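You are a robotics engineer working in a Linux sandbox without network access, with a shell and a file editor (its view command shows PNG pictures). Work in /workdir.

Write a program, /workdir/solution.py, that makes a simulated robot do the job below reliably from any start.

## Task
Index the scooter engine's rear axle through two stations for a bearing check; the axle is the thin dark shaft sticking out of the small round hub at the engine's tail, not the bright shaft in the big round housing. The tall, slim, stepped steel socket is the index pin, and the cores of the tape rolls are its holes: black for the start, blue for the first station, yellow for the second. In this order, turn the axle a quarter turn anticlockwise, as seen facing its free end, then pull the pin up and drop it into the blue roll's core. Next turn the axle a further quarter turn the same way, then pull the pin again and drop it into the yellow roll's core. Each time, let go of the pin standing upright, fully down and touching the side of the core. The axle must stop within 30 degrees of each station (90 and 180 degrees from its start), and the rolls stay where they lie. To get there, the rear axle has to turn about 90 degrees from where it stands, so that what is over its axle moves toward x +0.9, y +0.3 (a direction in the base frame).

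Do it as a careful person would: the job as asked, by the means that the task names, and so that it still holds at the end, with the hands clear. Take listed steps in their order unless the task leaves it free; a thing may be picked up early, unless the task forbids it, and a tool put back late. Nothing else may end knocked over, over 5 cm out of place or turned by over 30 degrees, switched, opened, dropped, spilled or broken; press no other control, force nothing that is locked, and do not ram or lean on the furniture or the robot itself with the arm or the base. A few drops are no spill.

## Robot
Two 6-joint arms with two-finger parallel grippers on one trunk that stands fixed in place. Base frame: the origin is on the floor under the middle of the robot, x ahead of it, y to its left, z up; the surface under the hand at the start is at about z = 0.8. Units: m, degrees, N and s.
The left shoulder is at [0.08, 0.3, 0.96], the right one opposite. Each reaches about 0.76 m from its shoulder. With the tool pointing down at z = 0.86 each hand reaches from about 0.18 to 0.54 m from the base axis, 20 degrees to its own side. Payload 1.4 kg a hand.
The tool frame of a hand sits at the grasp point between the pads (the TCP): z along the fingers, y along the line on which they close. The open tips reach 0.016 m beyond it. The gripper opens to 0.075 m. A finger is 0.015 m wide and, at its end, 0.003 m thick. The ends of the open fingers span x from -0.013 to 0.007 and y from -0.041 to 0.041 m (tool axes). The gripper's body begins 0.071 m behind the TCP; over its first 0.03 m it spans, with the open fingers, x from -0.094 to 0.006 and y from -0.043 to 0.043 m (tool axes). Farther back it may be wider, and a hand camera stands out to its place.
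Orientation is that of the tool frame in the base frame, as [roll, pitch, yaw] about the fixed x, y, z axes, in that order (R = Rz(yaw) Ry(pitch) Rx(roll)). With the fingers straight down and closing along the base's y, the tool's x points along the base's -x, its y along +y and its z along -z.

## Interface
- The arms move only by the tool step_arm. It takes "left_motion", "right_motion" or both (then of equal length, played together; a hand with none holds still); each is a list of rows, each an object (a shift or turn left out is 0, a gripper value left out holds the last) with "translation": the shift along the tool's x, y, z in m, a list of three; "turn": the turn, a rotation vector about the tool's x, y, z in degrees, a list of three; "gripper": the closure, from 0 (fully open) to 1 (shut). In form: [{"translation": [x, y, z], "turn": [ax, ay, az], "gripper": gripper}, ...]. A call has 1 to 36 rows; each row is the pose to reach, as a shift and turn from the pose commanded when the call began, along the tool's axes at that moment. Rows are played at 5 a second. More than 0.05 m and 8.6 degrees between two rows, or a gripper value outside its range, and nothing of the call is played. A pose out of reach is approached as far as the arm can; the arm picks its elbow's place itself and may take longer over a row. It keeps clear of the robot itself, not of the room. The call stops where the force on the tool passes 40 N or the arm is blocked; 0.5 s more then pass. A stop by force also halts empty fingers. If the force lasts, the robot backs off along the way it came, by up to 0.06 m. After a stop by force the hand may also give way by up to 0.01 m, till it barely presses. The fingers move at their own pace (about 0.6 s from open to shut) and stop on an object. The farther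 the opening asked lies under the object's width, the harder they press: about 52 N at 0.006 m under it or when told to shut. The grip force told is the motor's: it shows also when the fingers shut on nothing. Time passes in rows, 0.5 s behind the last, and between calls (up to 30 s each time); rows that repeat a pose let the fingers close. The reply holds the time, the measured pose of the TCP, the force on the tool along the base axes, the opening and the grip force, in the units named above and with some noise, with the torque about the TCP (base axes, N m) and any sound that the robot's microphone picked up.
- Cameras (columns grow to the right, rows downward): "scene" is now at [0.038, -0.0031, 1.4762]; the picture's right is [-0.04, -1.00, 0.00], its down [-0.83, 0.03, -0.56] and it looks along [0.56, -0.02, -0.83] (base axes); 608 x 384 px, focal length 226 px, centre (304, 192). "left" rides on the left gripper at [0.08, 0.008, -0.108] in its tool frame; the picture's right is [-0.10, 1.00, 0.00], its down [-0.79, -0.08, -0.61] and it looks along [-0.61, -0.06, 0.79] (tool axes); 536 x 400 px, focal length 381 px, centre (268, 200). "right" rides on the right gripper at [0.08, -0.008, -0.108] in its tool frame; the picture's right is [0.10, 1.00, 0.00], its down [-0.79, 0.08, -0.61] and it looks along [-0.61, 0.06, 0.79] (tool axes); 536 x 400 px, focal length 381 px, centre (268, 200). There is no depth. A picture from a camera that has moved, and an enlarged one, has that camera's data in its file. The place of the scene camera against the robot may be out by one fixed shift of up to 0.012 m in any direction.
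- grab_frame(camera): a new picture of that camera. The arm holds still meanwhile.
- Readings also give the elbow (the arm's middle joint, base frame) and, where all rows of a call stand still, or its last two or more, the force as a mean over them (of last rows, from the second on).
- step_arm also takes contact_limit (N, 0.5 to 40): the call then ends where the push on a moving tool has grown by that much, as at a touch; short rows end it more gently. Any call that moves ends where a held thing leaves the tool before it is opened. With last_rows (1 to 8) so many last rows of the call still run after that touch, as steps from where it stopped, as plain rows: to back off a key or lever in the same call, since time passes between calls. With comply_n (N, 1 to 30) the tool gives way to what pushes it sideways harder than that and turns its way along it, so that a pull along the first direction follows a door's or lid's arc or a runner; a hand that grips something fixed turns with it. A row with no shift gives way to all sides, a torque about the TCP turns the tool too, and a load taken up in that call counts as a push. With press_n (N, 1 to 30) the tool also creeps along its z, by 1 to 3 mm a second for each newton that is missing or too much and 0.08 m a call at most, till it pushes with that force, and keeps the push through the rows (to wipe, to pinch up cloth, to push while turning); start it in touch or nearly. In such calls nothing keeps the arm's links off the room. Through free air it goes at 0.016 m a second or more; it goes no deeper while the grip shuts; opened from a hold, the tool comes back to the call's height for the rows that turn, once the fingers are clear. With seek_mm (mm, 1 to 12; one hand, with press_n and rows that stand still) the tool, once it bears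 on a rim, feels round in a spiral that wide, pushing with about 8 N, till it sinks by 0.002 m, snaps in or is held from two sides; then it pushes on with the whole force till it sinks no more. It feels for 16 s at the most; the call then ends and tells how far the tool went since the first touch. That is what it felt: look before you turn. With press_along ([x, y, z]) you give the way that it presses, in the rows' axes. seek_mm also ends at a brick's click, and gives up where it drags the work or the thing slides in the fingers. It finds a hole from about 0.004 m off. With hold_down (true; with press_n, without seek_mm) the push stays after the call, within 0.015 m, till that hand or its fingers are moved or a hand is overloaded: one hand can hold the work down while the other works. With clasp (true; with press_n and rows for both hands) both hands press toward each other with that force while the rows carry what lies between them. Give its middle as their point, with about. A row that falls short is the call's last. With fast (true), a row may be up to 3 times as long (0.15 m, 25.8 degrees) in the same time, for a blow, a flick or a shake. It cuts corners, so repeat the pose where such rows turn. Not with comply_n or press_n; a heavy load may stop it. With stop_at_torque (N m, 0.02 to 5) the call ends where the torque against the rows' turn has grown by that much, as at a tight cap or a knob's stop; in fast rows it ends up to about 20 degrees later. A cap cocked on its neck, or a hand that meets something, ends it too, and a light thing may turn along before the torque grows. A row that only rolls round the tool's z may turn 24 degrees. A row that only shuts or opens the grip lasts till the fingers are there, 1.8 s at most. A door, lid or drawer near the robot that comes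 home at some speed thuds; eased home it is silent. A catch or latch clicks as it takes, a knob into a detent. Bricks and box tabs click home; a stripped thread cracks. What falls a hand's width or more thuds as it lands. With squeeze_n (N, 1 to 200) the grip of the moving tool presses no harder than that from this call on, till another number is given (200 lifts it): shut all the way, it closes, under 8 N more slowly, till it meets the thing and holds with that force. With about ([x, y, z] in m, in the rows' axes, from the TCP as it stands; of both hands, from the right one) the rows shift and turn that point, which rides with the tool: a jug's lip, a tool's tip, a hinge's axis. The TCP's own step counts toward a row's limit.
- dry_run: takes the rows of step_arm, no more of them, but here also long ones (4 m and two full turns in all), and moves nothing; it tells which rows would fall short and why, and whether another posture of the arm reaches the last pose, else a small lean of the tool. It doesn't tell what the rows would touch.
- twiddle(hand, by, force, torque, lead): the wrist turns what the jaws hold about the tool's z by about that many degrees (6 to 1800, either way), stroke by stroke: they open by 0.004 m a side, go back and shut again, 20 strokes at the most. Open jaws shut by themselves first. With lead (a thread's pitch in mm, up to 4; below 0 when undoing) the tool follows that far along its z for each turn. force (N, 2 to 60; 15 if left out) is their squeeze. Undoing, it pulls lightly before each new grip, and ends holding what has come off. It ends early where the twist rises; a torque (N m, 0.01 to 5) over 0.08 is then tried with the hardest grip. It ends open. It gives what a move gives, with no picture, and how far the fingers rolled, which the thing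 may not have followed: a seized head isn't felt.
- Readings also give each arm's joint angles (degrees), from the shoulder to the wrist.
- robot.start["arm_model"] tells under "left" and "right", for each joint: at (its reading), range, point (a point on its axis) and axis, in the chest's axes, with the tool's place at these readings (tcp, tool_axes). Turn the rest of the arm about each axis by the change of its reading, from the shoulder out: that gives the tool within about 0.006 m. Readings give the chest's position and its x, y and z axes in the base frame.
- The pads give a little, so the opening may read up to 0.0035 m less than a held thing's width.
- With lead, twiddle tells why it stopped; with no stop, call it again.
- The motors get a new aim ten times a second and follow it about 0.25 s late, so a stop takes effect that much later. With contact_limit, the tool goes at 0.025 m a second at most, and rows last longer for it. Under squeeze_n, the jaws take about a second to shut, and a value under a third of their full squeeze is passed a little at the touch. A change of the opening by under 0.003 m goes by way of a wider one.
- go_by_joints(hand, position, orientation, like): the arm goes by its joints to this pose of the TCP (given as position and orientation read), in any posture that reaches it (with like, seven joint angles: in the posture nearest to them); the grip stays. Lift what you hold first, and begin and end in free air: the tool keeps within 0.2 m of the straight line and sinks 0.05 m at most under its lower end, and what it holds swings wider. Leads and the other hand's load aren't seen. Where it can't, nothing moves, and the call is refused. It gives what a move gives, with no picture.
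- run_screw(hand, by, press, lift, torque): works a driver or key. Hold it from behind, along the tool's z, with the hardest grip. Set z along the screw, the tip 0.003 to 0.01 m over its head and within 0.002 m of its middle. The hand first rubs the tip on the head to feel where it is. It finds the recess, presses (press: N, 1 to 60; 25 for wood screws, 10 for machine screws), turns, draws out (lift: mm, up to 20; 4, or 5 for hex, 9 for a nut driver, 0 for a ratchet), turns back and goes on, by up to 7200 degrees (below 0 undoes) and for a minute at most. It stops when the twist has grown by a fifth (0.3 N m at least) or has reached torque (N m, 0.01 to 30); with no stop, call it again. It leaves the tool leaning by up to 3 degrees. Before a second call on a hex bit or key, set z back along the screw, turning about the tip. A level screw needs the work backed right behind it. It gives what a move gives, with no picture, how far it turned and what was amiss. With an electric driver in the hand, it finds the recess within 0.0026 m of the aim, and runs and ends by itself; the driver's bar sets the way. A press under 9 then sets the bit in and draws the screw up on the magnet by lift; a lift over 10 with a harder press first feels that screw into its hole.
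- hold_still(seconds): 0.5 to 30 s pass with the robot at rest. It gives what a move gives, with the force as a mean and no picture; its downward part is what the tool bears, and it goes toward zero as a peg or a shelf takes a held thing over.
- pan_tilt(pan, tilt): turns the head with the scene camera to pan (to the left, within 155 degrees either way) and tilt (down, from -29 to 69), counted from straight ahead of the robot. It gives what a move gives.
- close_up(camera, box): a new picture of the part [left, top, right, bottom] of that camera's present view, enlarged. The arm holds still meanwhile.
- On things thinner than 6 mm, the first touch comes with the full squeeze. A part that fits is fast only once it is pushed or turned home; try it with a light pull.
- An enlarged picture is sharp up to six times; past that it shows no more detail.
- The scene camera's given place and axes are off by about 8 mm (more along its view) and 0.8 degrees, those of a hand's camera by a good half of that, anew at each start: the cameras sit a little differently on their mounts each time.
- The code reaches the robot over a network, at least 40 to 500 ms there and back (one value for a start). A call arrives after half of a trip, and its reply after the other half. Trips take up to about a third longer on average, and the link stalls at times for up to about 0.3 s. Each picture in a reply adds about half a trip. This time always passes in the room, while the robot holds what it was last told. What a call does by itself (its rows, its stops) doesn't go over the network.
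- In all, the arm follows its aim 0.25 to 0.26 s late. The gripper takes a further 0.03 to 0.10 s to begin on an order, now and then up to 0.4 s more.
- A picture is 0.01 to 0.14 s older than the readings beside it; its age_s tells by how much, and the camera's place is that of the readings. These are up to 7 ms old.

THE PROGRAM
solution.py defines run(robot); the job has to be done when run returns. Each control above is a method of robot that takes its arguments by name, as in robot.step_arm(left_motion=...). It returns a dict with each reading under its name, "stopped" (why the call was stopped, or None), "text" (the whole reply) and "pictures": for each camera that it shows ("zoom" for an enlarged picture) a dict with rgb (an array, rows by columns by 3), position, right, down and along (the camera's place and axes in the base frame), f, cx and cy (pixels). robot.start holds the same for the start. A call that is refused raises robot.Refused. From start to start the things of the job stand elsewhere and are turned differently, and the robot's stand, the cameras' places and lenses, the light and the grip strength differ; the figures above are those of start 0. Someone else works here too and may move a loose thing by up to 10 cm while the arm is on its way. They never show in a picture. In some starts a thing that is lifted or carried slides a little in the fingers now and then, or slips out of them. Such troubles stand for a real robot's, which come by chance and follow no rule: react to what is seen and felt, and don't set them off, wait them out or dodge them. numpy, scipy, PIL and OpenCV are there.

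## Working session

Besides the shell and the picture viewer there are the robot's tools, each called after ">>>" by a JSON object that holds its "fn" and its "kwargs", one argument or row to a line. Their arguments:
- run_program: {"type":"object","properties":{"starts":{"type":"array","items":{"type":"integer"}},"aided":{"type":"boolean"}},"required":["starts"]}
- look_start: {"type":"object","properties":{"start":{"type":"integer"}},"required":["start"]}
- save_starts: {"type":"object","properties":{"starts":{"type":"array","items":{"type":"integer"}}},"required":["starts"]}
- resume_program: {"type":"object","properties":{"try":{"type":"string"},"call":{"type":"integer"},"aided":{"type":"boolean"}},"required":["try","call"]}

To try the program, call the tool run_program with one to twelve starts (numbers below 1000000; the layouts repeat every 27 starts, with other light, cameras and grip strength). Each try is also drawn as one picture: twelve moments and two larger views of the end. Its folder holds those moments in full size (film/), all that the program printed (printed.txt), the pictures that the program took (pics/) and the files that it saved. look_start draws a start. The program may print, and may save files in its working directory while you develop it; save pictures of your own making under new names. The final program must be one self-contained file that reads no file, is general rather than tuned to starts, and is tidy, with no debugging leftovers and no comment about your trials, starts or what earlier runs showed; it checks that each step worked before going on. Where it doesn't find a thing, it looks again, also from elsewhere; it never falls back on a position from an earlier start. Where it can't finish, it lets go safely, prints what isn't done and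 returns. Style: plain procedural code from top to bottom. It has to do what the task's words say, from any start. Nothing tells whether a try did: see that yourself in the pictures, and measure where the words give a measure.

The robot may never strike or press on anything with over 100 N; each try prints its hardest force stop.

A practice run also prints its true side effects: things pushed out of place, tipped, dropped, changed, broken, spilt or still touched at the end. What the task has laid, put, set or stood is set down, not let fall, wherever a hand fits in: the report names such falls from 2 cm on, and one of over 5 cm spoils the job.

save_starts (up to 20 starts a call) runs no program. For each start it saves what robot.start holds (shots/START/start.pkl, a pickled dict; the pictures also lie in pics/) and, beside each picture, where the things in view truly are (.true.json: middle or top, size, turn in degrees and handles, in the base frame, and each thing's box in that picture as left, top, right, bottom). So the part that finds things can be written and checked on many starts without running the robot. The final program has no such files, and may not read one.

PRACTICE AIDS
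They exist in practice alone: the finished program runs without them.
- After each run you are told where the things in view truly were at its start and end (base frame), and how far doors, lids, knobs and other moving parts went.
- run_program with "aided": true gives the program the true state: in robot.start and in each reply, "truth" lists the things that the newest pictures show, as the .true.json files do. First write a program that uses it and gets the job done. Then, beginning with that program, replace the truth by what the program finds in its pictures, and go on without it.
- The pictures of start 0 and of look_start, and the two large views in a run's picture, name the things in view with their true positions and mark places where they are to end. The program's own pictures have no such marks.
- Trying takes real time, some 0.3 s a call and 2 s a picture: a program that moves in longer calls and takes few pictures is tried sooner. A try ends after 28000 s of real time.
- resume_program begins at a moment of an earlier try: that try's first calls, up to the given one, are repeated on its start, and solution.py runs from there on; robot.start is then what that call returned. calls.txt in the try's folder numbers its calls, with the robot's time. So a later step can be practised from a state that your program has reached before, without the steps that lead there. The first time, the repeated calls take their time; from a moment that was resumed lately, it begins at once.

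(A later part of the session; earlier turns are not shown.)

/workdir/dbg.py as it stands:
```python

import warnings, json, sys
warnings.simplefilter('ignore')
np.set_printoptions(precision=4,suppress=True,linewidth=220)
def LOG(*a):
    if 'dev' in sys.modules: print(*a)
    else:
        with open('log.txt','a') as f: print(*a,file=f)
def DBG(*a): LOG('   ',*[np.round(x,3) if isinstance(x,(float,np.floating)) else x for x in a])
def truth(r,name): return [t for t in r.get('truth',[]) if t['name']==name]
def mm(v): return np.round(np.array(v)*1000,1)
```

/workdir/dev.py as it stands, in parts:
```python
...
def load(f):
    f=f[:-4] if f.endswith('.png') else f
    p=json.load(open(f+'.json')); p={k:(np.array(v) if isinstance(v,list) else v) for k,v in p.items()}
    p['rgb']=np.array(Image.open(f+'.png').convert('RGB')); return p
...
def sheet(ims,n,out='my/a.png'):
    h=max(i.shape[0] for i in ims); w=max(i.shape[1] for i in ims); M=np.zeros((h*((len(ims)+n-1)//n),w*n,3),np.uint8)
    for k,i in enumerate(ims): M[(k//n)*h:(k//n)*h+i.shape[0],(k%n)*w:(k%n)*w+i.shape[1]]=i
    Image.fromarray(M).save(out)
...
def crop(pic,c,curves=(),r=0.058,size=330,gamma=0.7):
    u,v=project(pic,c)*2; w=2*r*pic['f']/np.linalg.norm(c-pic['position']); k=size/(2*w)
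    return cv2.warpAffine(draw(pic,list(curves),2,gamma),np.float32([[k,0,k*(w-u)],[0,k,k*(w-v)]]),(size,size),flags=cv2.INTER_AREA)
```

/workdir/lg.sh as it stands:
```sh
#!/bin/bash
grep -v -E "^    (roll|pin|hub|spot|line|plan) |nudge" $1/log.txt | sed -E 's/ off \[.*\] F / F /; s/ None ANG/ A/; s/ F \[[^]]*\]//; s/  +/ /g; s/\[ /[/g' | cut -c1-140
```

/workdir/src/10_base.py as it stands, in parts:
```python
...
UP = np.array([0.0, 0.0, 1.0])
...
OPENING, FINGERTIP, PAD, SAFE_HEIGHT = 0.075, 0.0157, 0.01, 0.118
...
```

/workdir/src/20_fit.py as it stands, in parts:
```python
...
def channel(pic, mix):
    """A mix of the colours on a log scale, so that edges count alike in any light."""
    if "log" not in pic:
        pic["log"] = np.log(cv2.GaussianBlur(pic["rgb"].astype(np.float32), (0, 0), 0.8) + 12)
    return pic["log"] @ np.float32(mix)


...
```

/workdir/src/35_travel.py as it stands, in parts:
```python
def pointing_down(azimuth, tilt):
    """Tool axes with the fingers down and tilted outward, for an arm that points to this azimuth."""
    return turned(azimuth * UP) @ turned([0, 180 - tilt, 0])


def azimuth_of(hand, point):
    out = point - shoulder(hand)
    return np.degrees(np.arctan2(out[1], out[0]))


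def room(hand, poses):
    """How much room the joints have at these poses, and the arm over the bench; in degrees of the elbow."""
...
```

>>> {"fn": "run_program", "kwargs": {
  "starts": [108,104,11,109],
  "aided": true
}}

```text
start 108: the program ran to its end; ended at 319 s after 255 calls; force stops 0; side effects: none; picture: runs/025_start108/film.png
truly, at the start (base frame, m): rear axle middle [0.758, -0.287, 0.909], turned to 0.0 degrees (shut 0.0, open 360.0); deep socket middle [0.45, 0.05, 0.84], turned -90.0 degrees; insulating tape middle [0.345, -0.037, 0.809], turned -49.0 degrees; insulating tape middle [0.378, -0.164, 0.809], turned 148.0 degrees; centre stand middle [0.412, -0.456, 0.905], turned to -0.0 degrees (shut 85.0, open 0.0); long string of old sealant middle [0.504, -0.453, 0.802]; short string of old sealant middle [0.511, -0.448, 0.802]; grey hose middle [0.584, -0.208, 0.844]; gearbox cover middle [0.597, 0.339, 0.807], turned -86.0 degrees; water pump pliers middle [0.631, -0.434, 0.809], turned -90.0 degrees; insulating tape middle [0.45, 0.05, 0.809], turned -90.0 degrees; pliers handle middle [0.628, -0.418, 0.81], turned to -0.0 degrees (shut -3.0, open 28.0); grease brush middle [0.63, 0.14, 0.808], turned 2.0 degrees; crankcase bolt middle [0.502, -0.407, 1.145], turned -161.0 degrees; piston middle [0.67, 0.19, 0.823], turned -70.0 degrees; battery pack middle [0.65, 0.45, 0.822], turned -90.0 degrees
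truly, at the end (base frame, m): rear axle middle [0.758, -0.287, 0.909], turned to 182.7 degrees (shut 0.0, open 360.0); deep socket middle [0.377, -0.159, 0.84], turned -128.0 degrees; insulating tape middle [0.344, -0.037, 0.809], turned -49.0 degrees; insulating tape middle [0.378, -0.164, 0.809], turned 149.0 degrees; centre stand middle [0.412, -0.456, 0.905], turned to -0.0 degrees (shut 85.0, open 0.0); crankcase bolt middle [0.456, -0.433, 1.082], turned -161.0 degrees; engine spark plug middle [0.404, -0.496, 1.173], turned to 0.0 degrees (shut 0.0, open 360.0); crankshaft middle [0.514, -0.378, 1.063], turned to 0.0 degrees (shut 0.0, open 360.0); crankcase bolt middle [0.502, -0.407, 1.145], turned -161.0 degrees; lighter middle [0.329, -0.637, 0.834], turned -165.0 degrees; crankcase bolt middle [0.535, -0.432, 1.182], turned -161.0 degrees; long string of old sealant middle [0.504, -0.453, 0.802]; short string of old sealant middle [0.511, -0.448, 0.802]
truly, parts that move: rear axle turns from 0 (shut) to 360 (open) degrees: 0 at the start, 0 to 182.7 on the way, 182.7 at the end; centre stand turns from 85 (shut) to 0 (open) degrees: -0 at the start, -0 to -0 on the way, -0 at the end; pliers handle turns from -3 (shut) to 28 (open) degrees: -0 at the start, -0 to -0 on the way, -0 at the end; engine spark plug turns from 0 (shut) to 360 (open) degrees: 0 at the start, 0 to 0 on the way, 0 at the end; crankshaft turns from 0 (shut) to 360 (open) degrees: 0 at the start, 0 to 0 on the way, 0 at the end
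Done.

start 104: the program ran to its end; ended at 305 s after 262 calls; force stops 0; side effects: none; picture: runs/025_start104/film.png
truly, at the start (base frame, m): rear axle middle [0.708, -0.187, 0.909], turned to 0.0 degrees (shut 0.0, open 360.0); deep socket middle [0.4, 0.15, 0.84], turned -90.0 degrees; insulating tape middle [0.365, 0.033, 0.809], turned -157.0 degrees; insulating tape middle [0.311, -0.1, 0.809], turned 114.0 degrees; centre stand middle [0.362, -0.356, 0.905], turned to -0.0 degrees (shut 85.0, open 0.0); short string of old sealant middle [0.461, -0.348, 0.802]; long string of old sealant middle [0.454, -0.353, 0.802]; insulating tape middle [0.4, 0.15, 0.809], turned -90.0 degrees; grey hose middle [0.534, -0.108, 0.844]; grease brush middle [0.58, 0.24, 0.808], turned 2.0 degrees; water pump pliers middle [0.581, -0.334, 0.809], turned -90.0 degrees; gearbox cover middle [0.547, 0.439, 0.807], turned -86.0 degrees; pliers handle middle [0.578, -0.318, 0.81], turned to -0.0 degrees (shut -3.0, open 28.0); piston middle [0.62, 0.29, 0.823], turned -70.0 degrees; scooter engine middle [0.581, -0.376, 1.034], turned -161.0 degrees; carburettor float bowl middle [0.65, 0.37, 0.813], turned -78.0 degrees
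truly, at the end (base frame, m): rear axle middle [0.708, -0.187, 0.909], turned to 189.7 degrees (shut 0.0, open 360.0); deep socket middle [0.315, -0.098, 0.84], turned -127.0 degrees; insulating tape middle [0.363, 0.036, 0.809], turned -155.0 degrees; insulating tape middle [0.311, -0.1, 0.809], turned 113.0 degrees; centre stand middle [0.362, -0.356, 0.905], turned to -0.0 degrees (shut 85.0, open 0.0); engine spark plug middle [0.354, -0.396, 1.173], turned to 0.0 degrees (shut 0.0, open 360.0); lighter flint wheel middle [0.276, -0.537, 0.865], turned to -0.0 degrees (shut 0.0, open 360.0); lighter gas key middle [0.271, -0.539, 0.859], slid to -0.0 (shut 0.0, open 0.003); lighter middle [0.279, -0.537, 0.834], turned -165.0 degrees; crankshaft middle [0.464, -0.278, 1.063], turned to -0.1 degrees (shut 0.0, open 360.0); crankcase bolt middle [0.452, -0.307, 1.145], turned -161.0 degrees; long string of old sealant middle [0.454, -0.353, 0.802]; crankcase bolt middle [0.485, -0.332, 1.182], turned -161.0 degrees; short string of old sealant middle [0.461, -0.348, 0.802]; insulating tape middle [0.398, 0.151, 0.809], turned -90.0 degrees; ratchet middle [0.388, -0.622, 0.811], turned 129.0 degrees
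truly, parts that move: rear axle turns from 0 (shut) to 360 (open) degrees: 0 at the start, 0 to 189.7 on the way, 189.7 at the end; centre stand turns from 85 (shut) to 0 (open) degrees: -0 at the start, -0 to -0 on the way, -0 at the end; pliers handle turns from -3 (shut) to 28 (open) degrees: -0 at the start, -0 to -0 on the way, -0 at the end; engine spark plug turns from 0 (shut) to 360 (open) degrees: 0 at the start, 0 to 0 on the way, 0 at the end; clear box lid turns from 0 (shut) to 170 (open) degrees: 69 at the start, 69 to 69 on the way, 69 at the end; crankshaft turns from 0 (shut) to 360 (open) degrees: -0.1 at the start, -0.1 to -0.1 on the way, -0.1 at the end; battery pack latch turns from 0 (shut) to 14 (open) degrees: -0 at the start, -0 to -0 on the way, -0 at the end; lighter flint wheel turns from 0 (shut) to 360 (open) degrees: -0 at the start, -0 to -0 on the way, -0 at the end
Done.

start 11: the program ran to its end; ended at 241 s after 214 calls; force stops 0; side effects: none; picture: runs/025_start11/film.png
truly, at the start (base frame, m): rear axle middle [0.708, -0.087, 0.909], turned to 0.0 degrees (shut 0.0, open 360.0); deep socket middle [0.4, 0.25, 0.84], turned -90.0 degrees; insulating tape middle [0.362, 0.097, 0.809], turned 116.0 degrees; insulating tape middle [0.36, -0.008, 0.809], turned -27.0 degrees; lighter flint wheel middle [0.276, -0.437, 0.865], turned to -0.0 degrees (shut 0.0, open 360.0); lighter gas key middle [0.271, -0.439, 0.859], slid to -0.0 (shut 0.0, open 0.003); lighter middle [0.279, -0.437, 0.834], turned -165.0 degrees; engine spark plug middle [0.354, -0.296, 1.173], turned to 0.0 degrees (shut 0.0, open 360.0); insulating tape middle [0.4, 0.25, 0.809], turned -90.0 degrees; clear box lid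 middle [0.331, -0.603, 0.854], turned to 69.0 degrees (shut 0.0, open 170.0); centre stand middle [0.362, -0.256, 0.905], turned to -0.0 degrees (shut 85.0, open 0.0); ratchet middle [0.388, -0.522, 0.811], turned 129.0 degrees; clear plastic box middle [0.313, -0.62, 0.811], turned 132.0 degrees; ratchet socket middle [0.447, -0.565, 0.811], turned to 0.0 degrees (shut 0.0, open 360.0); impact driver middle [0.391, -0.75, 0.928], turned 103.0 degrees; grease brush middle [0.58, 0.34, 0.808], turned 2.0 degrees
truly, at the end (base frame, m): rear axle middle [0.708, -0.088, 0.909], turned to 169.6 degrees (shut 0.0, open 360.0); deep socket middle [0.365, -0.006, 0.84], turned -130.0 degrees; insulating tape middle [0.361, 0.099, 0.809], turned 116.0 degrees; insulating tape middle [0.36, -0.008, 0.809], turned -27.0 degrees; lighter flint wheel middle [0.276, -0.437, 0.865], turned to -0.0 degrees (shut 0.0, open 360.0); lighter gas key middle [0.271, -0.439, 0.859], slid to -0.0 (shut 0.0, open 0.003); lighter middle [0.279, -0.437, 0.834], turned -165.0 degrees; centre stand middle [0.362, -0.256, 0.905], turned to -0.0 degrees (shut 85.0, open 0.0); engine spark plug middle [0.354, -0.296, 1.173], turned to 0.0 degrees (shut 0.0, open 360.0); insulating tape middle [0.398, 0.25, 0.809], turned -90.0 degrees; clear box lid middle [0.331, -0.603, 0.854], turned to 69.0 degrees (shut 0.0, open 170.0); ratchet middle [0.388, -0.522, 0.811], turned 129.0 degrees; crankshaft middle [0.464, -0.178, 1.063], turned to 0.0 degrees (shut 0.0, open 360.0); clear plastic box middle [0.313, -0.62, 0.811], turned 132.0 degrees; long string of old sealant middle [0.454, -0.253, 0.802]; short string of old sealant middle [0.461, -0.248, 0.802]
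truly, parts that move: rear axle turns from 0 (shut) to 360 (open) degrees: 0 at the start, 0 to 169.6 on the way, 169.6 at the end; lighter flint wheel turns from 0 (shut) to 360 (open) degrees: -0 at the start, -0 to -0 on the way, -0 at the end; lighter gas key slides from 0 (shut) to 3 (open) mm: -0 at the start, -0 to -0 on the way, -0 at the end; engine spark plug turns from 0 (shut) to 360 (open) degrees: 0 at the start, 0 to 0 on the way, 0 at the end; clear box lid turns from 0 (shut) to 170 (open) degrees: 69 at the start, 69 to 69 on the way, 69 at the end; centre stand turns from 85 (shut) to 0 (open) degrees: -0 at the start, -0 to -0 on the way, -0 at the end; ratchet socket turns from 0 (shut) to 360 (open) degrees: 0 at the start, 0 to 0 on the way, 0 at the end; crankshaft turns from 0 (shut) to 360 (open) degrees: 0 at the start, 0 to 0 on the way, 0 at the end
Done.

start 109: the program ran to its end; ended at 263 s after 216 calls; force stops 0; side effects: none; picture: runs/025_start109/film.png
truly, at the start (base frame, m): rear axle middle [0.708, -0.087, 0.909], turned to 0.0 degrees (shut 0.0, open 360.0); deep socket middle [0.4, 0.25, 0.84], turned -90.0 degrees; insulating tape middle [0.344, 0.126, 0.809], turned -45.0 degrees; insulating tape middle [0.356, 0.014, 0.809], turned 30.0 degrees; lighter flint wheel middle [0.276, -0.437, 0.865], turned to -0.0 degrees (shut 0.0, open 360.0); lighter gas key middle [0.271, -0.439, 0.859], slid to -0.0 (shut 0.0, open 0.003); lighter middle [0.279, -0.437, 0.834], turned -165.0 degrees; clear box lid middle [0.331, -0.603, 0.854], turned to 69.0 degrees (shut 0.0, open 170.0); insulating tape middle [0.4, 0.25, 0.809], turned -90.0 degrees; engine spark plug middle [0.354, -0.296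, 1.173], turned to 0.0 degrees (shut 0.0, open 360.0); centre stand middle [0.362, -0.256, 0.905], turned to -0.0 degrees (shut 85.0, open 0.0); ratchet middle [0.388, -0.522, 0.811], turned 129.0 degrees; clear plastic box middle [0.313, -0.62, 0.811], turned 132.0 degrees; ratchet socket middle [0.447, -0.565, 0.811], turned to 0.0 degrees (shut 0.0, open 360.0); impact driver middle [0.391, -0.75, 0.928], turned 103.0 degrees; grease brush middle [0.58, 0.34, 0.808], turned 2.0 degrees
truly, at the end (base frame, m): rear axle middle [0.708, -0.087, 0.909], turned to 176.0 degrees (shut 0.0, open 360.0); deep socket middle [0.361, 0.018, 0.84], turned -128.0 degrees; insulating tape middle [0.343, 0.127, 0.809], turned -46.0 degrees; insulating tape middle [0.357, 0.015, 0.809], turned 30.0 degrees; lighter flint wheel middle [0.276, -0.437, 0.865], turned to -0.0 degrees (shut 0.0, open 360.0); lighter gas key middle [0.271, -0.439, 0.859], slid to -0.0 (shut 0.0, open 0.003); lighter middle [0.279, -0.437, 0.834], turned -165.0 degrees; centre stand middle [0.362, -0.256, 0.905], turned to -0.0 degrees (shut 85.0, open 0.0); engine spark plug middle [0.354, -0.296, 1.173], turned to 0.0 degrees (shut 0.0, open 360.0); clear box lid middle [0.331, -0.603, 0.854], turned to 69.0 degrees (shut 0.0, open 170.0); insulating tape middle [0.4, 0.25, 0.809], turned -90.0 degrees; ratchet middle [0.388, -0.522, 0.811], turned 129.0 degrees; clear plastic box middle [0.313, -0.62, 0.811], turned 132.0 degrees; crankshaft middle [0.464, -0.178, 1.063], turned to 0.0 degrees (shut 0.0, open 360.0); long string of old sealant middle [0.454, -0.253, 0.802]; short string of old sealant middle [0.461, -0.248, 0.802]
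truly, parts that move: rear axle turns from 0 (shut) to 360 (open) degrees: 0 at the start, 0 to 176 on the way, 176 at the end; lighter flint wheel turns from 0 (shut) to 360 (open) degrees: -0 at the start, -0 to -0 on the way, -0 at the end; lighter gas key slides from 0 (shut) to 3 (open) mm: -0 at the start, -0 to -0 on the way, -0 at the end; clear box lid turns from 0 (shut) to 170 (open) degrees: 69 at the start, 69 to 69 on the way, 69 at the end; engine spark plug turns from 0 (shut) to 360 (open) degrees: 0 at the start, 0 to 0 on the way, 0 at the end; centre stand turns from 85 (shut) to 0 (open) degrees: -0 at the start, -0 to -0 on the way, -0 at the end; ratchet socket turns from 0 (shut) to 360 (open) degrees: 0 at the start, 0 to 0 on the way, 0 at the end; crankshaft turns from 0 (shut) to 360 (open) degrees: 0 at the start, 0 to 0 on the way, 0 at the end
Done.
```

```bash
cd /workdir; for s in 108 104 11 109; do echo == $s; grep -E "TROUBLE|STOP|^held|^closed|^carried|^down" runs/025_start$s/log.txt | sed -E 's/ off \[.*\] F / F /; s/ None ANG/ A/; s/ F \[[^]]*\]//; s/  +/ /g; s/\[ /[/g' | grep -v -E "^closed.*gap 0.01" | cut -c1-130 | awk '/^held/{n++; if(n%3!=1) next} {print}' | head -40; done
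```

```text
== 108
closed t 113.9 A 93.4 gap 0.0233 51.9 [0.449, 0.049, 0.84] 0 [[0.345, -0.037], [0.378, -0.164], [0.45, 0.05]]
held t 116.5 FOOT [3.7 -1.6 37.9] lean [0.1 -0.01] rim 4.1 hold [9.2 -0.8 43.1] [-19.1 -0. ]
carried t 118.4 A 93.4 gap 0.0233 51.7 [0.424, 0.039, 0.879] 0 [[0.345, -0.037], [0.378, -0.164], [0.447, 0.051]]
carried t 120.2 A 93.4 gap 0.0233 52.2 [0.401, 0.022, 0.877] 0 [[0.345, -0.037], [0.378, -0.164], [0.447, 0.051]]
carried t 122.0 A 93.4 gap 0.0233 51.8 [0.379, 0.01, 0.878] 0 [[0.345, -0.037], [0.378, -0.164], [0.447, 0.051]]
carried t 123.8 A 93.4 gap 0.0233 52.4 [0.357, -0.004, 0.877] 0 [[0.345, -0.037], [0.378, -0.164], [0.447, 0.051]]
carried t 125.5 A 93.4 gap 0.0233 52.3 [0.335, -0.017, 0.877] 0 [[0.345, -0.037], [0.378, -0.164], [0.447, 0.051]]
held t 130.9 FOOT [1.4 0. 21.5] lean [0.08 0. ] rim 1.4 hold [9. -0.8 42.8] [-19.1 -0. ]
held t 135.1 FOOT [0.2 1.3 3.2] lean [0.1 -0.13] rim 1.3 hold [9.3 -1.2 43.4] [-19.1 -0. ]
down t 138.3 A 93.4 gap 0.0233 52.1 [0.349, -0.032, 0.84] 0 [[0.346, -0.036], [0.378, -0.164], [0.447, 0.051]]
closed t 275.1 A 182.7 gap 0.023 51.3 [0.347, -0.033, 0.84] 0 [[0.344, -0.037], [0.378, -0.164], [0.447, 0.051]]
held t 278.0 FOOT [2.7 2.1 38.4] lean [-0. -0.19] rim 3.4 hold [12.7 0.4 43.7] [-19.9 0. ]
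carried t 279.9 A 182.7 gap 0.023 51.5 [0.346, -0.064, 0.879] 0 [[0.344, -0.037], [0.378, -0.164], [0.447, 0.051]]
carried t 281.6 A 182.7 gap 0.023 52.0 [0.349, -0.091, 0.876] 0 [[0.344, -0.037], [0.378, -0.164], [0.447, 0.051]]
carried t 283.2 A 182.7 gap 0.023 52.2 [0.352, -0.119, 0.877] 1 [[0.344, -0.037], [0.378, -0.164], [0.447, 0.051]]
carried t 284.9 A 182.7 gap 0.023 52.5 [0.355, -0.146, 0.874] 1 [[0.344, -0.037], [0.378, -0.164], [0.447, 0.051]]
carried t 286.6 A 182.7 gap 0.023 51.8 [0.362, -0.171, 0.875] 1 [[0.344, -0.037], [0.378, -0.164], [0.447, 0.051]]
held t 292.3 FOOT [0.4 -1.3 19. ] lean [0.18 0.33] rim 1.3 hold [13.2 0.8 44.8] [-19.9 0. ]
held t 296.4 FOOT [1.7 3.9 3.3] lean [-0.48 0.43] rim 4.3 hold [13.1 0.8 44.6] [-19.9 0. ]
down t 297.8 A 182.7 gap 0.023 51.9 [0.377, -0.159, 0.84] 1 [[0.344, -0.037], [0.378, -0.164], [0.447, 0.051]]
== 104
closed t 105.4 A 92.6 gap 0.0233 59.8 [0.4, 0.15, 0.84] 0 [[0.365, 0.033], [0.311, -0.1], [0.4, 0.15]]
held t 107.9 FOOT [2.4 1.3 38. ] lean [0.08 -0.32] rim 2.7 hold [11.1 -0.4 42.7] [-19.4 0. ]
carried t 109.9 A 92.6 gap 0.0233 59.8 [0.386, 0.126, 0.879] 1 [[0.365, 0.033], [0.311, -0.1], [0.398, 0.151]]
carried t 111.4 A 92.6 gap 0.0233 59.7 [0.373, 0.104, 0.88] 1 [[0.365, 0.033], [0.311, -0.1], [0.398, 0.151]]
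carried t 113.2 A 92.6 gap 0.0233 59.5 [0.363, 0.076, 0.878] 1 [[0.365, 0.033], [0.311, -0.1], [0.398, 0.151]]
carried t 114.7 A 92.6 gap 0.0233 59.8 [0.35, 0.051, 0.878] 1 [[0.365, 0.033], [0.311, -0.1], [0.398, 0.151]]
held t 119.2 FOOT [2.7 -0.2 21. ] lean [-0.05 0.09] rim 2.7 hold [11.3 0.4 43.3] [-19.4 0. ]
held t 123.0 FOOT [-1.9 4.5 2.3] lean [0.83 -0.42] rim 4.6 hold [11.3 0.4 43.3] [-19.4 0. ]
down t 125.6 A 92.6 gap 0.0233 59.1 [0.369, 0.038, 0.84] 1 [[0.365, 0.034], [0.311, -0.1], [0.398, 0.151]]
closed t 262.7 A 189.7 gap 0.0233 59.9 [0.367, 0.036, 0.84] 0 [[0.365, 0.033], [0.311, -0.1], [0.398, 0.151]]
held t 265.3 FOOT [3.6 -0.3 38.4] lean [0.13 0.45] rim 3.6 hold [11.7 0. 43. ] [-19.4 -0. ]
carried t 266.9 A 189.7 gap 0.0233 60.1 [0.351, 0.013, 0.881] 1 [[0.363, 0.036], [0.311, -0.1], [0.398, 0.151]]
carried t 268.4 A 189.7 gap 0.0233 59.8 [0.337, -0.011, 0.877] 1 [[0.363, 0.036], [0.311, -0.1], [0.398, 0.151]]
carried t 269.9 A 189.7 gap 0.0233 60.3 [0.326, -0.032, 0.878] 1 [[0.363, 0.036], [0.311, -0.1], [0.398, 0.151]]
carried t 271.5 A 189.7 gap 0.0233 59.7 [0.318, -0.059, 0.876] 1 [[0.363, 0.036], [0.311, -0.1], [0.398, 0.151]]
carried t 273.0 A 189.7 gap 0.0233 60.2 [0.301, -0.082, 0.877] 1 [[0.363, 0.036], [0.311, -0.1], [0.398, 0.151]]
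held t 277.6 FOOT [1.6 -0.2 21.6] lean [0.12 0. ] rim 1.7 hold [11.6 -0. 42.8] [-19.4 -0. ]
held t 281.3 FOOT [0.4 3.3 0.8] lean [0.37 -1.14] rim 2.9 hold [12.1 -1.6 43.6] [-19.4 -0. ]
down t 281.3 A 189.7 gap 0.0233 60.0 [0.315, -0.098, 0.841] 2 [[0.363, 0.036], [0.311, -0.1], [0.398, 0.151]]
== 11
closed t 83.2 A 82.1 gap 0.0232 53.4 [0.4, 0.25, 0.84] 0 [[0.362, 0.097], [0.36, -0.008], [0.4, 0.25]]
held t 85.6 FOOT [5.5 0.5 38. ] lean [-0.4 -0.18] rim 5.4 hold [12.8 -0. 42. ] [-19.9 -0. ]
carried t 87.3 A 82.1 gap 0.0232 53.1 [0.389, 0.227, 0.878] 0 [[0.362, 0.097], [0.36, -0.008], [0.398, 0.25]]
carried t 88.6 A 82.1 gap 0.0232 53.0 [0.379, 0.206, 0.877] 0 [[0.362, 0.097], [0.36, -0.008], [0.398, 0.25]]
carried t 90.2 A 82.1 gap 0.0232 53.3 [0.371, 0.18, 0.878] 0 [[0.362, 0.097], [0.36, -0.008], [0.398, 0.25]]
carried t 91.6 A 82.1 gap 0.0232 53.2 [0.36, 0.156, 0.872] 1 [[0.362, 0.097], [0.36, -0.008], [0.398, 0.25]]
carried t 92.9 A 82.1 gap 0.0232 52.2 [0.354, 0.132, 0.878] 0 [[0.362, 0.097], [0.36, -0.008], [0.398, 0.25]]
carried t 94.3 A 82.1 gap 0.0232 54.2 [0.344, 0.11, 0.875] 0 [[0.362, 0.097], [0.36, -0.008], [0.398, 0.25]]
held t 98.2 FOOT [-1.3 -0.6 20.6] lean [0.2 0.13] rim 1.3 hold [12.7 0.4 41.7] [-19.9 -0. ]
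held t 101.4 FOOT [0.3 5.5 3. ] lean [-0.06 -0.27] rim 5.4 hold [12.7 0.4 41.7] [-19.9 -0. ]
down t 102.5 A 82.1 gap 0.0232 53.4 [0.365, 0.102, 0.84] 0 [[0.362, 0.097], [0.36, -0.008], [0.398, 0.25]]
closed t 200.7 A 169.6 gap 0.0232 53.0 [0.365, 0.101, 0.84] 0 [[0.362, 0.097], [0.36, -0.008], [0.398, 0.25]]
carried t 204.5 A 169.6 gap 0.0232 52.9 [0.356, 0.077, 0.878] 0 [[0.361, 0.099], [0.36, -0.008], [0.398, 0.25]]
carried t 205.9 A 169.6 gap 0.0232 53.3 [0.352, 0.054, 0.876] 0 [[0.361, 0.099], [0.36, -0.008], [0.398, 0.25]]
carried t 207.3 A 169.6 gap 0.0232 52.7 [0.348, 0.031, 0.877] 0 [[0.361, 0.099], [0.36, -0.008], [0.398, 0.25]]
carried t 208.6 A 169.6 gap 0.0232 53.5 [0.345, 0.008, 0.874] 0 [[0.361, 0.099], [0.36, -0.008], [0.398, 0.25]]
held t 211.1 FOOT [-3.1 0.1 34.7] lean [-0.81 0.21] rim 3.4 hold [11.2 0.4 41.9] [-19.8 0. ]
held t 214.5 FOOT [0.6 0.8 14. ] lean [0.23 -0.3 ] rim 1.0 hold [11.3 0.8 42.2] [-19.8 -0. ]
held t 217.9 FOOT [-2.4 3.7 1.1] lean [0.49 -0.16] rim 4.3 hold [11.2 0.8 41.9] [-19.8 0. ]
down t 218.9 A 169.6 gap 0.0232 53.0 [0.365, -0.006, 0.84] 1 [[0.361, 0.099], [0.36, -0.008], [0.398, 0.25]]
== 109
closed t 89.6 A 87.7 gap 0.0231 57.4 [0.4, 0.25, 0.84] 0 [[0.344, 0.126], [0.356, 0.014], [0.4, 0.25]]
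held t 91.8 FOOT [1.4 0.9 39.5] lean [-0.29 -0.24] rim 1.5 hold [14.3 -0.4 43.9] [-19.7 0. ]
carried t 93.6 A 87.7 gap 0.0231 56.8 [0.385, 0.229, 0.878] 0 [[0.344, 0.126], [0.356, 0.014], [0.4, 0.25]]
carried t 95.2 A 87.7 gap 0.0231 57.3 [0.372, 0.206, 0.878] 1 [[0.344, 0.126], [0.356, 0.014], [0.4, 0.25]]
carried t 96.8 A 87.7 gap 0.0231 56.7 [0.354, 0.185, 0.877] 1 [[0.344, 0.126], [0.356, 0.014], [0.4, 0.25]]
carried t 98.3 A 87.7 gap 0.0231 57.3 [0.343, 0.162, 0.878] 1 [[0.344, 0.126], [0.356, 0.014], [0.4, 0.25]]
carried t 99.8 A 87.7 gap 0.0231 57.3 [0.327, 0.139, 0.879] 1 [[0.344, 0.126], [0.356, 0.014], [0.4, 0.25]]
held t 104.5 FOOT [-0. -0.4 20. ] lean [-0.19 0.16] rim 0.4 hold [14.1 -0. 43.6] [-19.7 0. ]
held t 108.3 FOOT [-0.2 5.8 0.6] lean [0.16 -0.23] rim 5.7 hold [14.3 0.4 44.2] [-19.7 -0. ]
down t 108.3 A 87.7 gap 0.0231 57.1 [0.347, 0.131, 0.841] 0 [[0.344, 0.127], [0.356, 0.014], [0.4, 0.25]]
closed t 224.1 A 176.0 gap 0.0231 56.8 [0.345, 0.131, 0.84] 0 [[0.343, 0.127], [0.356, 0.014], [0.4, 0.25]]
carried t 227.2 A 176.0 gap 0.0231 57.2 [0.341, 0.102, 0.878] 1 [[0.343, 0.127], [0.356, 0.014], [0.4, 0.25]]
carried t 228.8 A 176.0 gap 0.0231 57.0 [0.342, 0.078, 0.878] 1 [[0.343, 0.127], [0.356, 0.014], [0.4, 0.25]]
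carried t 230.3 A 176.0 gap 0.0231 57.5 [0.345, 0.053, 0.877] 1 [[0.343, 0.127], [0.356, 0.014], [0.4, 0.25]]
carried t 231.9 A 176.0 gap 0.0231 56.9 [0.343, 0.027, 0.878] 1 [[0.343, 0.127], [0.356, 0.014], [0.4, 0.25]]
held t 235.4 FOOT [-0.6 -0.7 25.4] lean [-0.53 -0.6 ] rim 1.2 hold [13.4 -0.4 45.7] [-19.7 0. ]
held t 239.6 FOOT [0.5 1.7 3.8] lean [-0.19 0.41] rim 1.9 hold [12.9 -0. 44.3] [-19.7 -0. ]
down t 242.2 A 176.0 gap 0.0231 57.2 [0.36, 0.018, 0.84] 1 [[0.343, 0.127], [0.357, 0.015], [0.4, 0.25]]
```

```bash
cd /workdir; cp -r src bak/src_d; for s in 112 113 114 115 116 117; do echo == $s; grep -E "KIND|TRUE|SHIFT" runs/024_start$s/log.txt | cut -c1-330; grep -n "scene" runs/024_start$s/calls.txt | tail -2 | cut -c1-150; done; tail -14 runs/024_start112/calls.txt | cut -c1-150
```

```text
== 112
KIND rim 183.83282906872117
TRUE {'name': 'deep socket', 'centre': [0.35, -0.229, 0.812], 'size': [0.024, 0.024, 0.08], 'yaw': -82.0, 'tilt': 90, 'foot_top_z': [0.795, 0.829]}
SHIFT right [-0.0028767409766196133, 0.000162136185893286, 0.004672763104366632]
== 113
KIND bench 287.0045608923315
TRUE {'name': 'deep socket', 'centre': [0.435, -0.026, 0.812], 'size': [0.024, 0.024, 0.08], 'yaw': -152.0, 'tilt': 90, 'foot_top_z': [0.795, 0.829]}
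SHIFT left [0.0037905592447912747, -0.00389056435650486, -0.01259963129880594]
== 114
KIND rim 128.61689464993077
TRUE {'name': 'deep socket', 'centre': [0.412, 0.055, 0.812], 'size': [0.024, 0.024, 0.08], 'yaw': 70.0, 'tilt': 90, 'foot_top_z': [0.798, 0.827]}
SHIFT left [0.0021721028861448675, 0.0027397900765033976, -0.00023492651218331447]
== 115
KIND core 354.9446430012134
TRUE {'name': 'deep socket', 'centre': [0.388, 0.066, 0.838], 'size': [0.024, 0.024, 0.08], 'yaw': -107.0, 'tilt': 42, 'foot_top_z': [0.798, 0.877]}
SHIFT left [0.0017517406576010143, 0.0018482668785382364, -0.0003687125497929244]
== 116
KIND rim 274.3685230469829
TRUE {'name': 'deep socket', 'centre': [0.32, -0.098, 0.812], 'size': [0.024, 0.024, 0.08], 'yaw': -173.0, 'tilt': 90, 'foot_top_z': [0.798, 0.826]}
SHIFT left [-0.006308486700636195, 0.0007109688764197985, 0.0025584510484453486]
== 117
KIND core 49.78834397979896
TRUE {'name': 'deep socket', 'centre': [0.352, 0.074, 0.838], 'size': [0.024, 0.024, 0.08], 'yaw': -121.0, 'tilt': 41, 'foot_top_z': [0.798, 0.878]}
SHIFT left [0.011260261770099655, 0.0007790965712880872, -0.004205606985533752]
42 60.5 s step_arm
43 61.6 s step_arm
44 63.2 s step_arm
45 65.2 s step_arm
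46 70.1 s step_arm
47 70.5 s grab_frame
48 71.0 s close_up
49 75.1 s step_arm
50 75.5 s grab_frame
51 76.0 s close_up
52 78.5 s step_arm
53 78.8 s grab_frame
54 79.3 s close_up
55 83.8 s step_arm
```

```bash
cd /workdir; for s in 112 113 114 115 116 117; do echo -n "$s: "; tail -9 runs/024_start$s/calls.txt | head -2 | tr '\n' ';'; ls runs/024_start$s/pics | grep scene | grep png | tr '\n' ' '; echo; done
cat > t37.py <<'EOF'
from dev import *
import ast
ims=[]
for s in (112,113,114,115,116,117):
    fs=sorted(glob.glob(f'runs/024_start{s}/pics/*scene.png')); a,b=load(fs[-2]),load(fs[-1])
    print(s,fs[-2][-14:],fs[-1][-14:],a['position'],b['position'],a['along'],b['along'])
    la,lb=[np.stack([channel(p,w) for w in np.eye(3)],-1) for p in (a,b)]
    d=la-lb; d-=np.median(d,axis=(0,1)); d=np.linalg.norm(d,axis=-1)
    box=np.s_[130:300,190:420]
    ims+=[cv2.resize(b['rgb'][box],None,fx=2,fy=2),cv2.resize(np.repeat(np.clip(d*400,0,255).astype(np.uint8)[box][...,None],3,-1),None,fx=2,fy=2)]
sheet(ims,4)
EOF
python t37.py
```

```text
112: 47 70.5 s grab_frame;48 71.0 s close_up;000_scene.png 005_scene.png 007_scene.png 009_scene.png 057_scene.png 
113: 46 63.8 s grab_frame;47 64.1 s close_up;000_scene.png 005_scene.png 007_scene.png 009_scene.png 055_scene.png 
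114: 46 65.3 s grab_frame;47 65.7 s close_up;000_scene.png 005_scene.png 007_scene.png 009_scene.png 055_scene.png 
115: 46 52.5 s grab_frame;47 52.6 s close_up;000_scene.png 005_scene.png 007_scene.png 009_scene.png 054_scene.png 
116: 57 73.1 s grab_frame;58 73.3 s close_up;000_scene.png 005_scene.png 007_scene.png 009_scene.png 067_scene.png 
117: 48 74.8 s grab_frame;49 75.5 s close_up;000_scene.png 005_scene.png 007_scene.png 009_scene.png 058_scene.png 
112 /009_scene.png /057_scene.png [ 0.0479 -0.      1.4882] [ 0.0479 -0.      1.4882] [ 0.6695 -0.0005 -0.7428] [ 0.6695 -0.0005 -0.7428]
113 /009_scene.png /055_scene.png [ 0.048  -0.0001  1.4883] [ 0.048  -0.0001  1.4883] [ 0.6702 -0.0004 -0.7421] [ 0.6702 -0.0004 -0.7421]
114 /009_scene.png /055_scene.png [0.0477 0.0002 1.488 ] [0.0477 0.0002 1.488 ] [ 0.6678  0.0014 -0.7443] [ 0.6678  0.0014 -0.7443]
115 /009_scene.png /054_scene.png [ 0.0478 -0.0001  1.4881] [ 0.0478 -0.0001  1.4881] [ 0.6682 -0.0006 -0.7439] [ 0.6682 -0.0006 -0.7439]
116 /009_scene.png /067_scene.png [0.0479 0.0001 1.4882] [0.0479 0.0001 1.4882] [ 0.6694  0.0008 -0.7429] [ 0.6694  0.0008 -0.7429]
117 /009_scene.png /058_scene.png [0.0479 0.0002 1.4882] [0.0479 0.0002 1.4882] [ 0.6696  0.0011 -0.7428] [ 0.6696  0.0011 -0.7428]
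```

View /workdir/my/a.png

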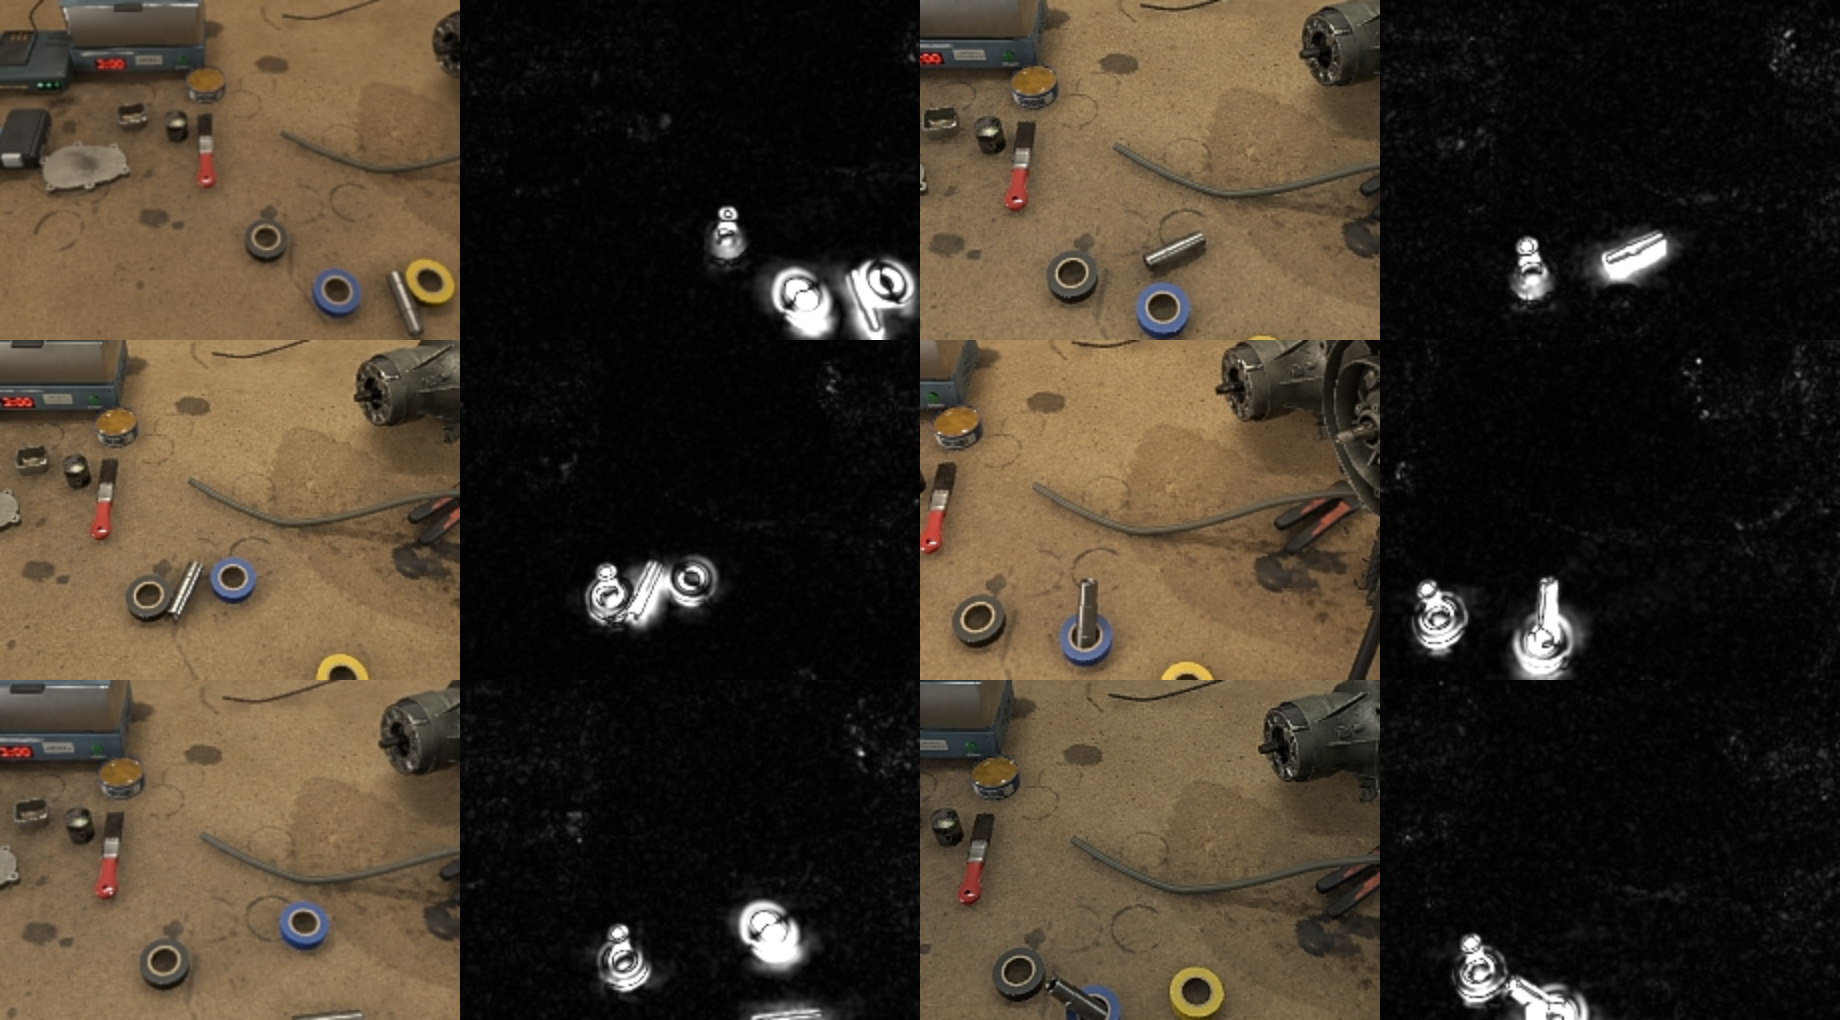

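```bash
cd /workdir; cat t36.py; echo ------; cat t25.py; echo ------; cat t31.py; ls runs/024_start113/pics | grep png | tr '\n' ' '
```

```text
from t34 import *
import dev
rng=np.random.default_rng(1); C=[]
def unitr(A): return A/np.linalg.norm(A,axis=1,keepdims=True)
for s,el,az in ((112,0,-171),(113,0,-61),(114,0,160),(115,50,-7),(116,0,-82),(117,50,81)):
    L=open(f'runs/024_start{s}/log.txt').read().split('\n'); T=ast.literal_eval([l for l in L if l.startswith('TRUE')][0][5:])
    C.append((load(sorted(glob.glob(f'runs/024_start{s}/pics/*.png'))[-5]),np.array(T['centre']),turned(az*UP)@turned([0,-el,0])[:,0]))
for s in (101,103,108):
    fs=[f for f in sorted(glob.glob(f'runs/023_start{s}/pics/*_zoom.png')) if json.load(open(f[:-4]+'.json'))['position'][2]>1.3]; k=0
    for f in fs[1:]:
        pic=load(f); ray=pic['along']+((304-pic['cx'])*pic['right']+(192-pic['cy'])*pic['down'])/pic['f']; c=at_height(pic,pic['position']+ray,0.019)
        if c[0]>0.6: continue
        C.append((pic,c+0.021*UP,UP if k%2==0 else None)); k+=1
def ev(args):
    dev.__dict__.update(args); T=[];F=[];E=[]
    for pic,c,a in C:
        if a is not None:
            sc,m,b=fit_fallen(pic,c+0.012*rng.normal(size=(6000,3)),unitr(a+0.04*rng.normal(size=(6000,3))),True); T.append(sc if b@a>0.97 else -sc)
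        M,A=guesses(c,0.045,25000,rng)
        if a is not None: keep=A@a<0.85; M,A=M[keep],A[keep]
        sc,m,b=fit_fallen(pic,M,A,True); F.append(sc if a is None or b@a<0.97 else 0)
    return f'{args} T {np.round(T,2)}\n    F {np.round(F,2)}'
if __name__=='__main__':
    from multiprocessing import Pool
    base=dict(EPS=2,KB=1,BIG=2,L0=0.08,WI=0.5,WR=0.6,WE=0.2,L1=0.1,MN=1)
    for r in Pool(2).imap(ev,[dict(base,**d) for d in eval(sys.argv[1])]): print(r)
------
from t23 import *
def cases2(run):
    L=open(f'runs/{run}/log.txt').read().split('\n'); out=[]
    zs=[f for f in sorted(glob.glob(f'runs/{run}/pics/*_zoom.png')) if (j:=json.load(open(f[:-4]+'.json')))['position'][2]<1.15 and j['f']<1200 and j['along'][2]<-0.15]
    num=lambda s:np.array([float(x) for x in s.split()])
    k=0
    for i,l in enumerate(L):
        m=re.match(r'    pin (\w+) (\S+) (\S+) \[(.*?)\] \[(.*?)\]',l)
        if not m: continue
        r=re.match(r'    roll (\w+) \S+ \S+ \[(.*?)\] \[(.*?)\]',L[i-1])
        ax=lambda s:unit(np.r_[np.radians(num(s)),1])
        out.append(SimpleNamespace(f=zs[k],colour=r[1],top=num(r[2])/1000,n=ax(r[3]),foot=num(m[4])/1000,axis=ax(m[5]),kind=m[1],score=float(m[2]),q=float(m[3]))); k+=1
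    return out
if __name__=='__main__':
  for s in (101,102,103,104,105,106,107,108,109,110,111):
    row=[]
    for c in cases2(f'023_start{s}'):
        if c.kind=='standing_outline': continue
        try: pic=prep(c)
        except Exception as e: continue
        O=globals()[c.kind](pic,c.foot,c.axis)
        ways=np.array([c.axis, unit(np.cross(c.axis, pic["position"] - c.foot))])
        a=np.arange(-0.04,0.0401,0.0004); b=np.arange(-0.0016,0.00161,0.0004)
        sh=np.stack(np.meshgrid(a,b),-1).reshape(-1,2)
        sc=sweep(pic,O,sh@ways,1.5).reshape(len(b),len(a)).max(0)
        t=sc[np.abs(a)<0.001].max(); far=np.abs(a)>0.004; k=np.argmax(np.where(far,sc,-1))
        row.append((round(t-sc[k],2),c.kind[0],round(t,2),round(a[k]*1000),c.f[-12:-9]))
    print(s,len(row),[tuple(float(x) if isinstance(x,np.floating) else x for x in r) for r in sorted(row)[:3]])
------
from t25 import *
allc=[SimpleNamespace(**d) for d in pickle.load(open('my/cases23.pkl','rb'))]
H=[];S=[]
rng=np.random.default_rng(0)
for c in allc:
    a=unit(np.cross(c.axis,c.pic['position']-c.foot))
    if c.kind=='standing_outline':
        if rng.random()<0.5: continue
        f=quiet(fit_standing,c.pic,c.top-ROLL_HEIGHT*c.n,c.n); S.append(np.linalg.norm(f-c.foot) if f is not None else 1)
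    else:
        f=quiet(fit_held,c.pic,c.foot+rng.uniform(0,0.03)*c.axis+rng.uniform(-0.0015,0.0015)*a,c.axis); H.append(((f-c.foot)@c.axis,(f-c.foot)@a))
H=np.array(H)*1000; S=np.array(S)*1000
print(len(H),np.percentile(H[:,0],[0,1,2,10,50,90,99,100]).round(2),np.percentile(H[:,1],[0,1,10,50,90,99,100]).round(2)); print(len(S),np.percentile(S,[50,90,99,100]).round(2))
000_left.png 000_right.png 000_scene.png 005_scene.png 006_zoom.png 007_scene.png 008_zoom.png 009_scene.png 010_zoom.png 013_left.png 015_zoom.png 019_zoom.png 021_zoom.png 026_zoom.png 028_zoom.png 030_zoom.png 033_zoom.png 035_zoom.png 036_left.png 055_scene.png 056_zoom.png 059_left.png 060_zoom.png 062_left.png 063_zoom.png 
```

```bash
cd /workdir; cat > t38.py <<'EOF'
from dev import *
def pose(p,yaw,tilt):
    R=pointing_down(yaw,tilt); return p-PAD*R[:,2],R
def best(neck,az,hands,tmax=62):
    out=(-99,)
    for h in hands:
        for lean,yaw in ((90,az),(-90,az+180)):
            for tilt in range(-35,46,5):
                t1=np.clip(tilt+lean,-57,57)
                if abs(tilt+lean-t1)>tmax-57: continue
                r0=room(h,[pose(neck+d*UP,yaw,tilt) for d in (0,0.05)])
                if r0<out[0]: continue
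                a0=azimuth_of(h,neck)
                r1,y1=max((room(h,[pose(neck+d*UP,a0+y,t1) for d in (0.054,0.08)]),y) for y in range(-105,106,15))
                out=max(out,(min(r0,r1),h[0],lean,tilt,y1))
    return out
for hands in (['left','right'],['left']):
  for x,y in ((0.3,0.0),(0.38,0.0),(0.45,0.0),(0.38,-0.15) if len(hands)==2 else (0.38,0.25),(0.45,0.15),(0.32,0.15)):
    print(hands,x,y,' '.join(f'{best(np.array([x,y,0.812]),az,hands,67)[0]:4.0f}' for az in range(0,360,20)))
EOF
time python t38.py
```

```text
['left', 'right'] 0.3 0.0   -4   22   52   60   54   54   53   53   60   54   60   53   53   54   54   60   52   22
['left', 'right'] 0.38 0.0  -71  -25   26   58   52   52   51   50   52   52   52   50   51   52   52   58   26  -25
['left', 'right'] 0.45 0.0  -99  -58  -19   25   38   38   38   39   38   38   38   39   38   38   38   25  -19  -58
['left', 'right'] 0.38 -0.15  -12  -20  -17   30   13   36   55   55   51   47   45   46   49   53   58   47   24    4
['left', 'right'] 0.45 0.15  -78  -55  -10   30   58   56   53   52   52   52   54   56   55   24  -14  -33  -80  -86
['left', 'right'] 0.32 0.15   13   25   38   50   44   39   35   33   33   35   39   44   50   38   25   25   12    6
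['left'] 0.3 0.0   -4   22   52   60   54   54   53   53   54   54   60   48   19   -7  -33  -53  -52  -29
['left'] 0.38 0.0  -71  -25   26   58   52   52   51   50   52   52   52   46   18  -44  -80  -99  -99  -96
['left'] 0.45 0.0  -99  -58  -19   25   38   38   38   38   38   38   38   39   -6  -48  -99  -99  -99  -99
['left'] 0.38 0.25   -3    4   17   36   51   51   45   41   38   38   40   44   50   55   38   19    5   -3
['left'] 0.45 0.15  -78  -55  -10   30   58   56   53   52   52   52   54   56   55   24  -14  -58  -80  -86
['left'] 0.32 0.15   13   25   38   50   44   39   35   33   33   35   39   44   50   38   25   13    6    6
real	0m9.826s
user	0m9.955s
sys	0m0.064s
```

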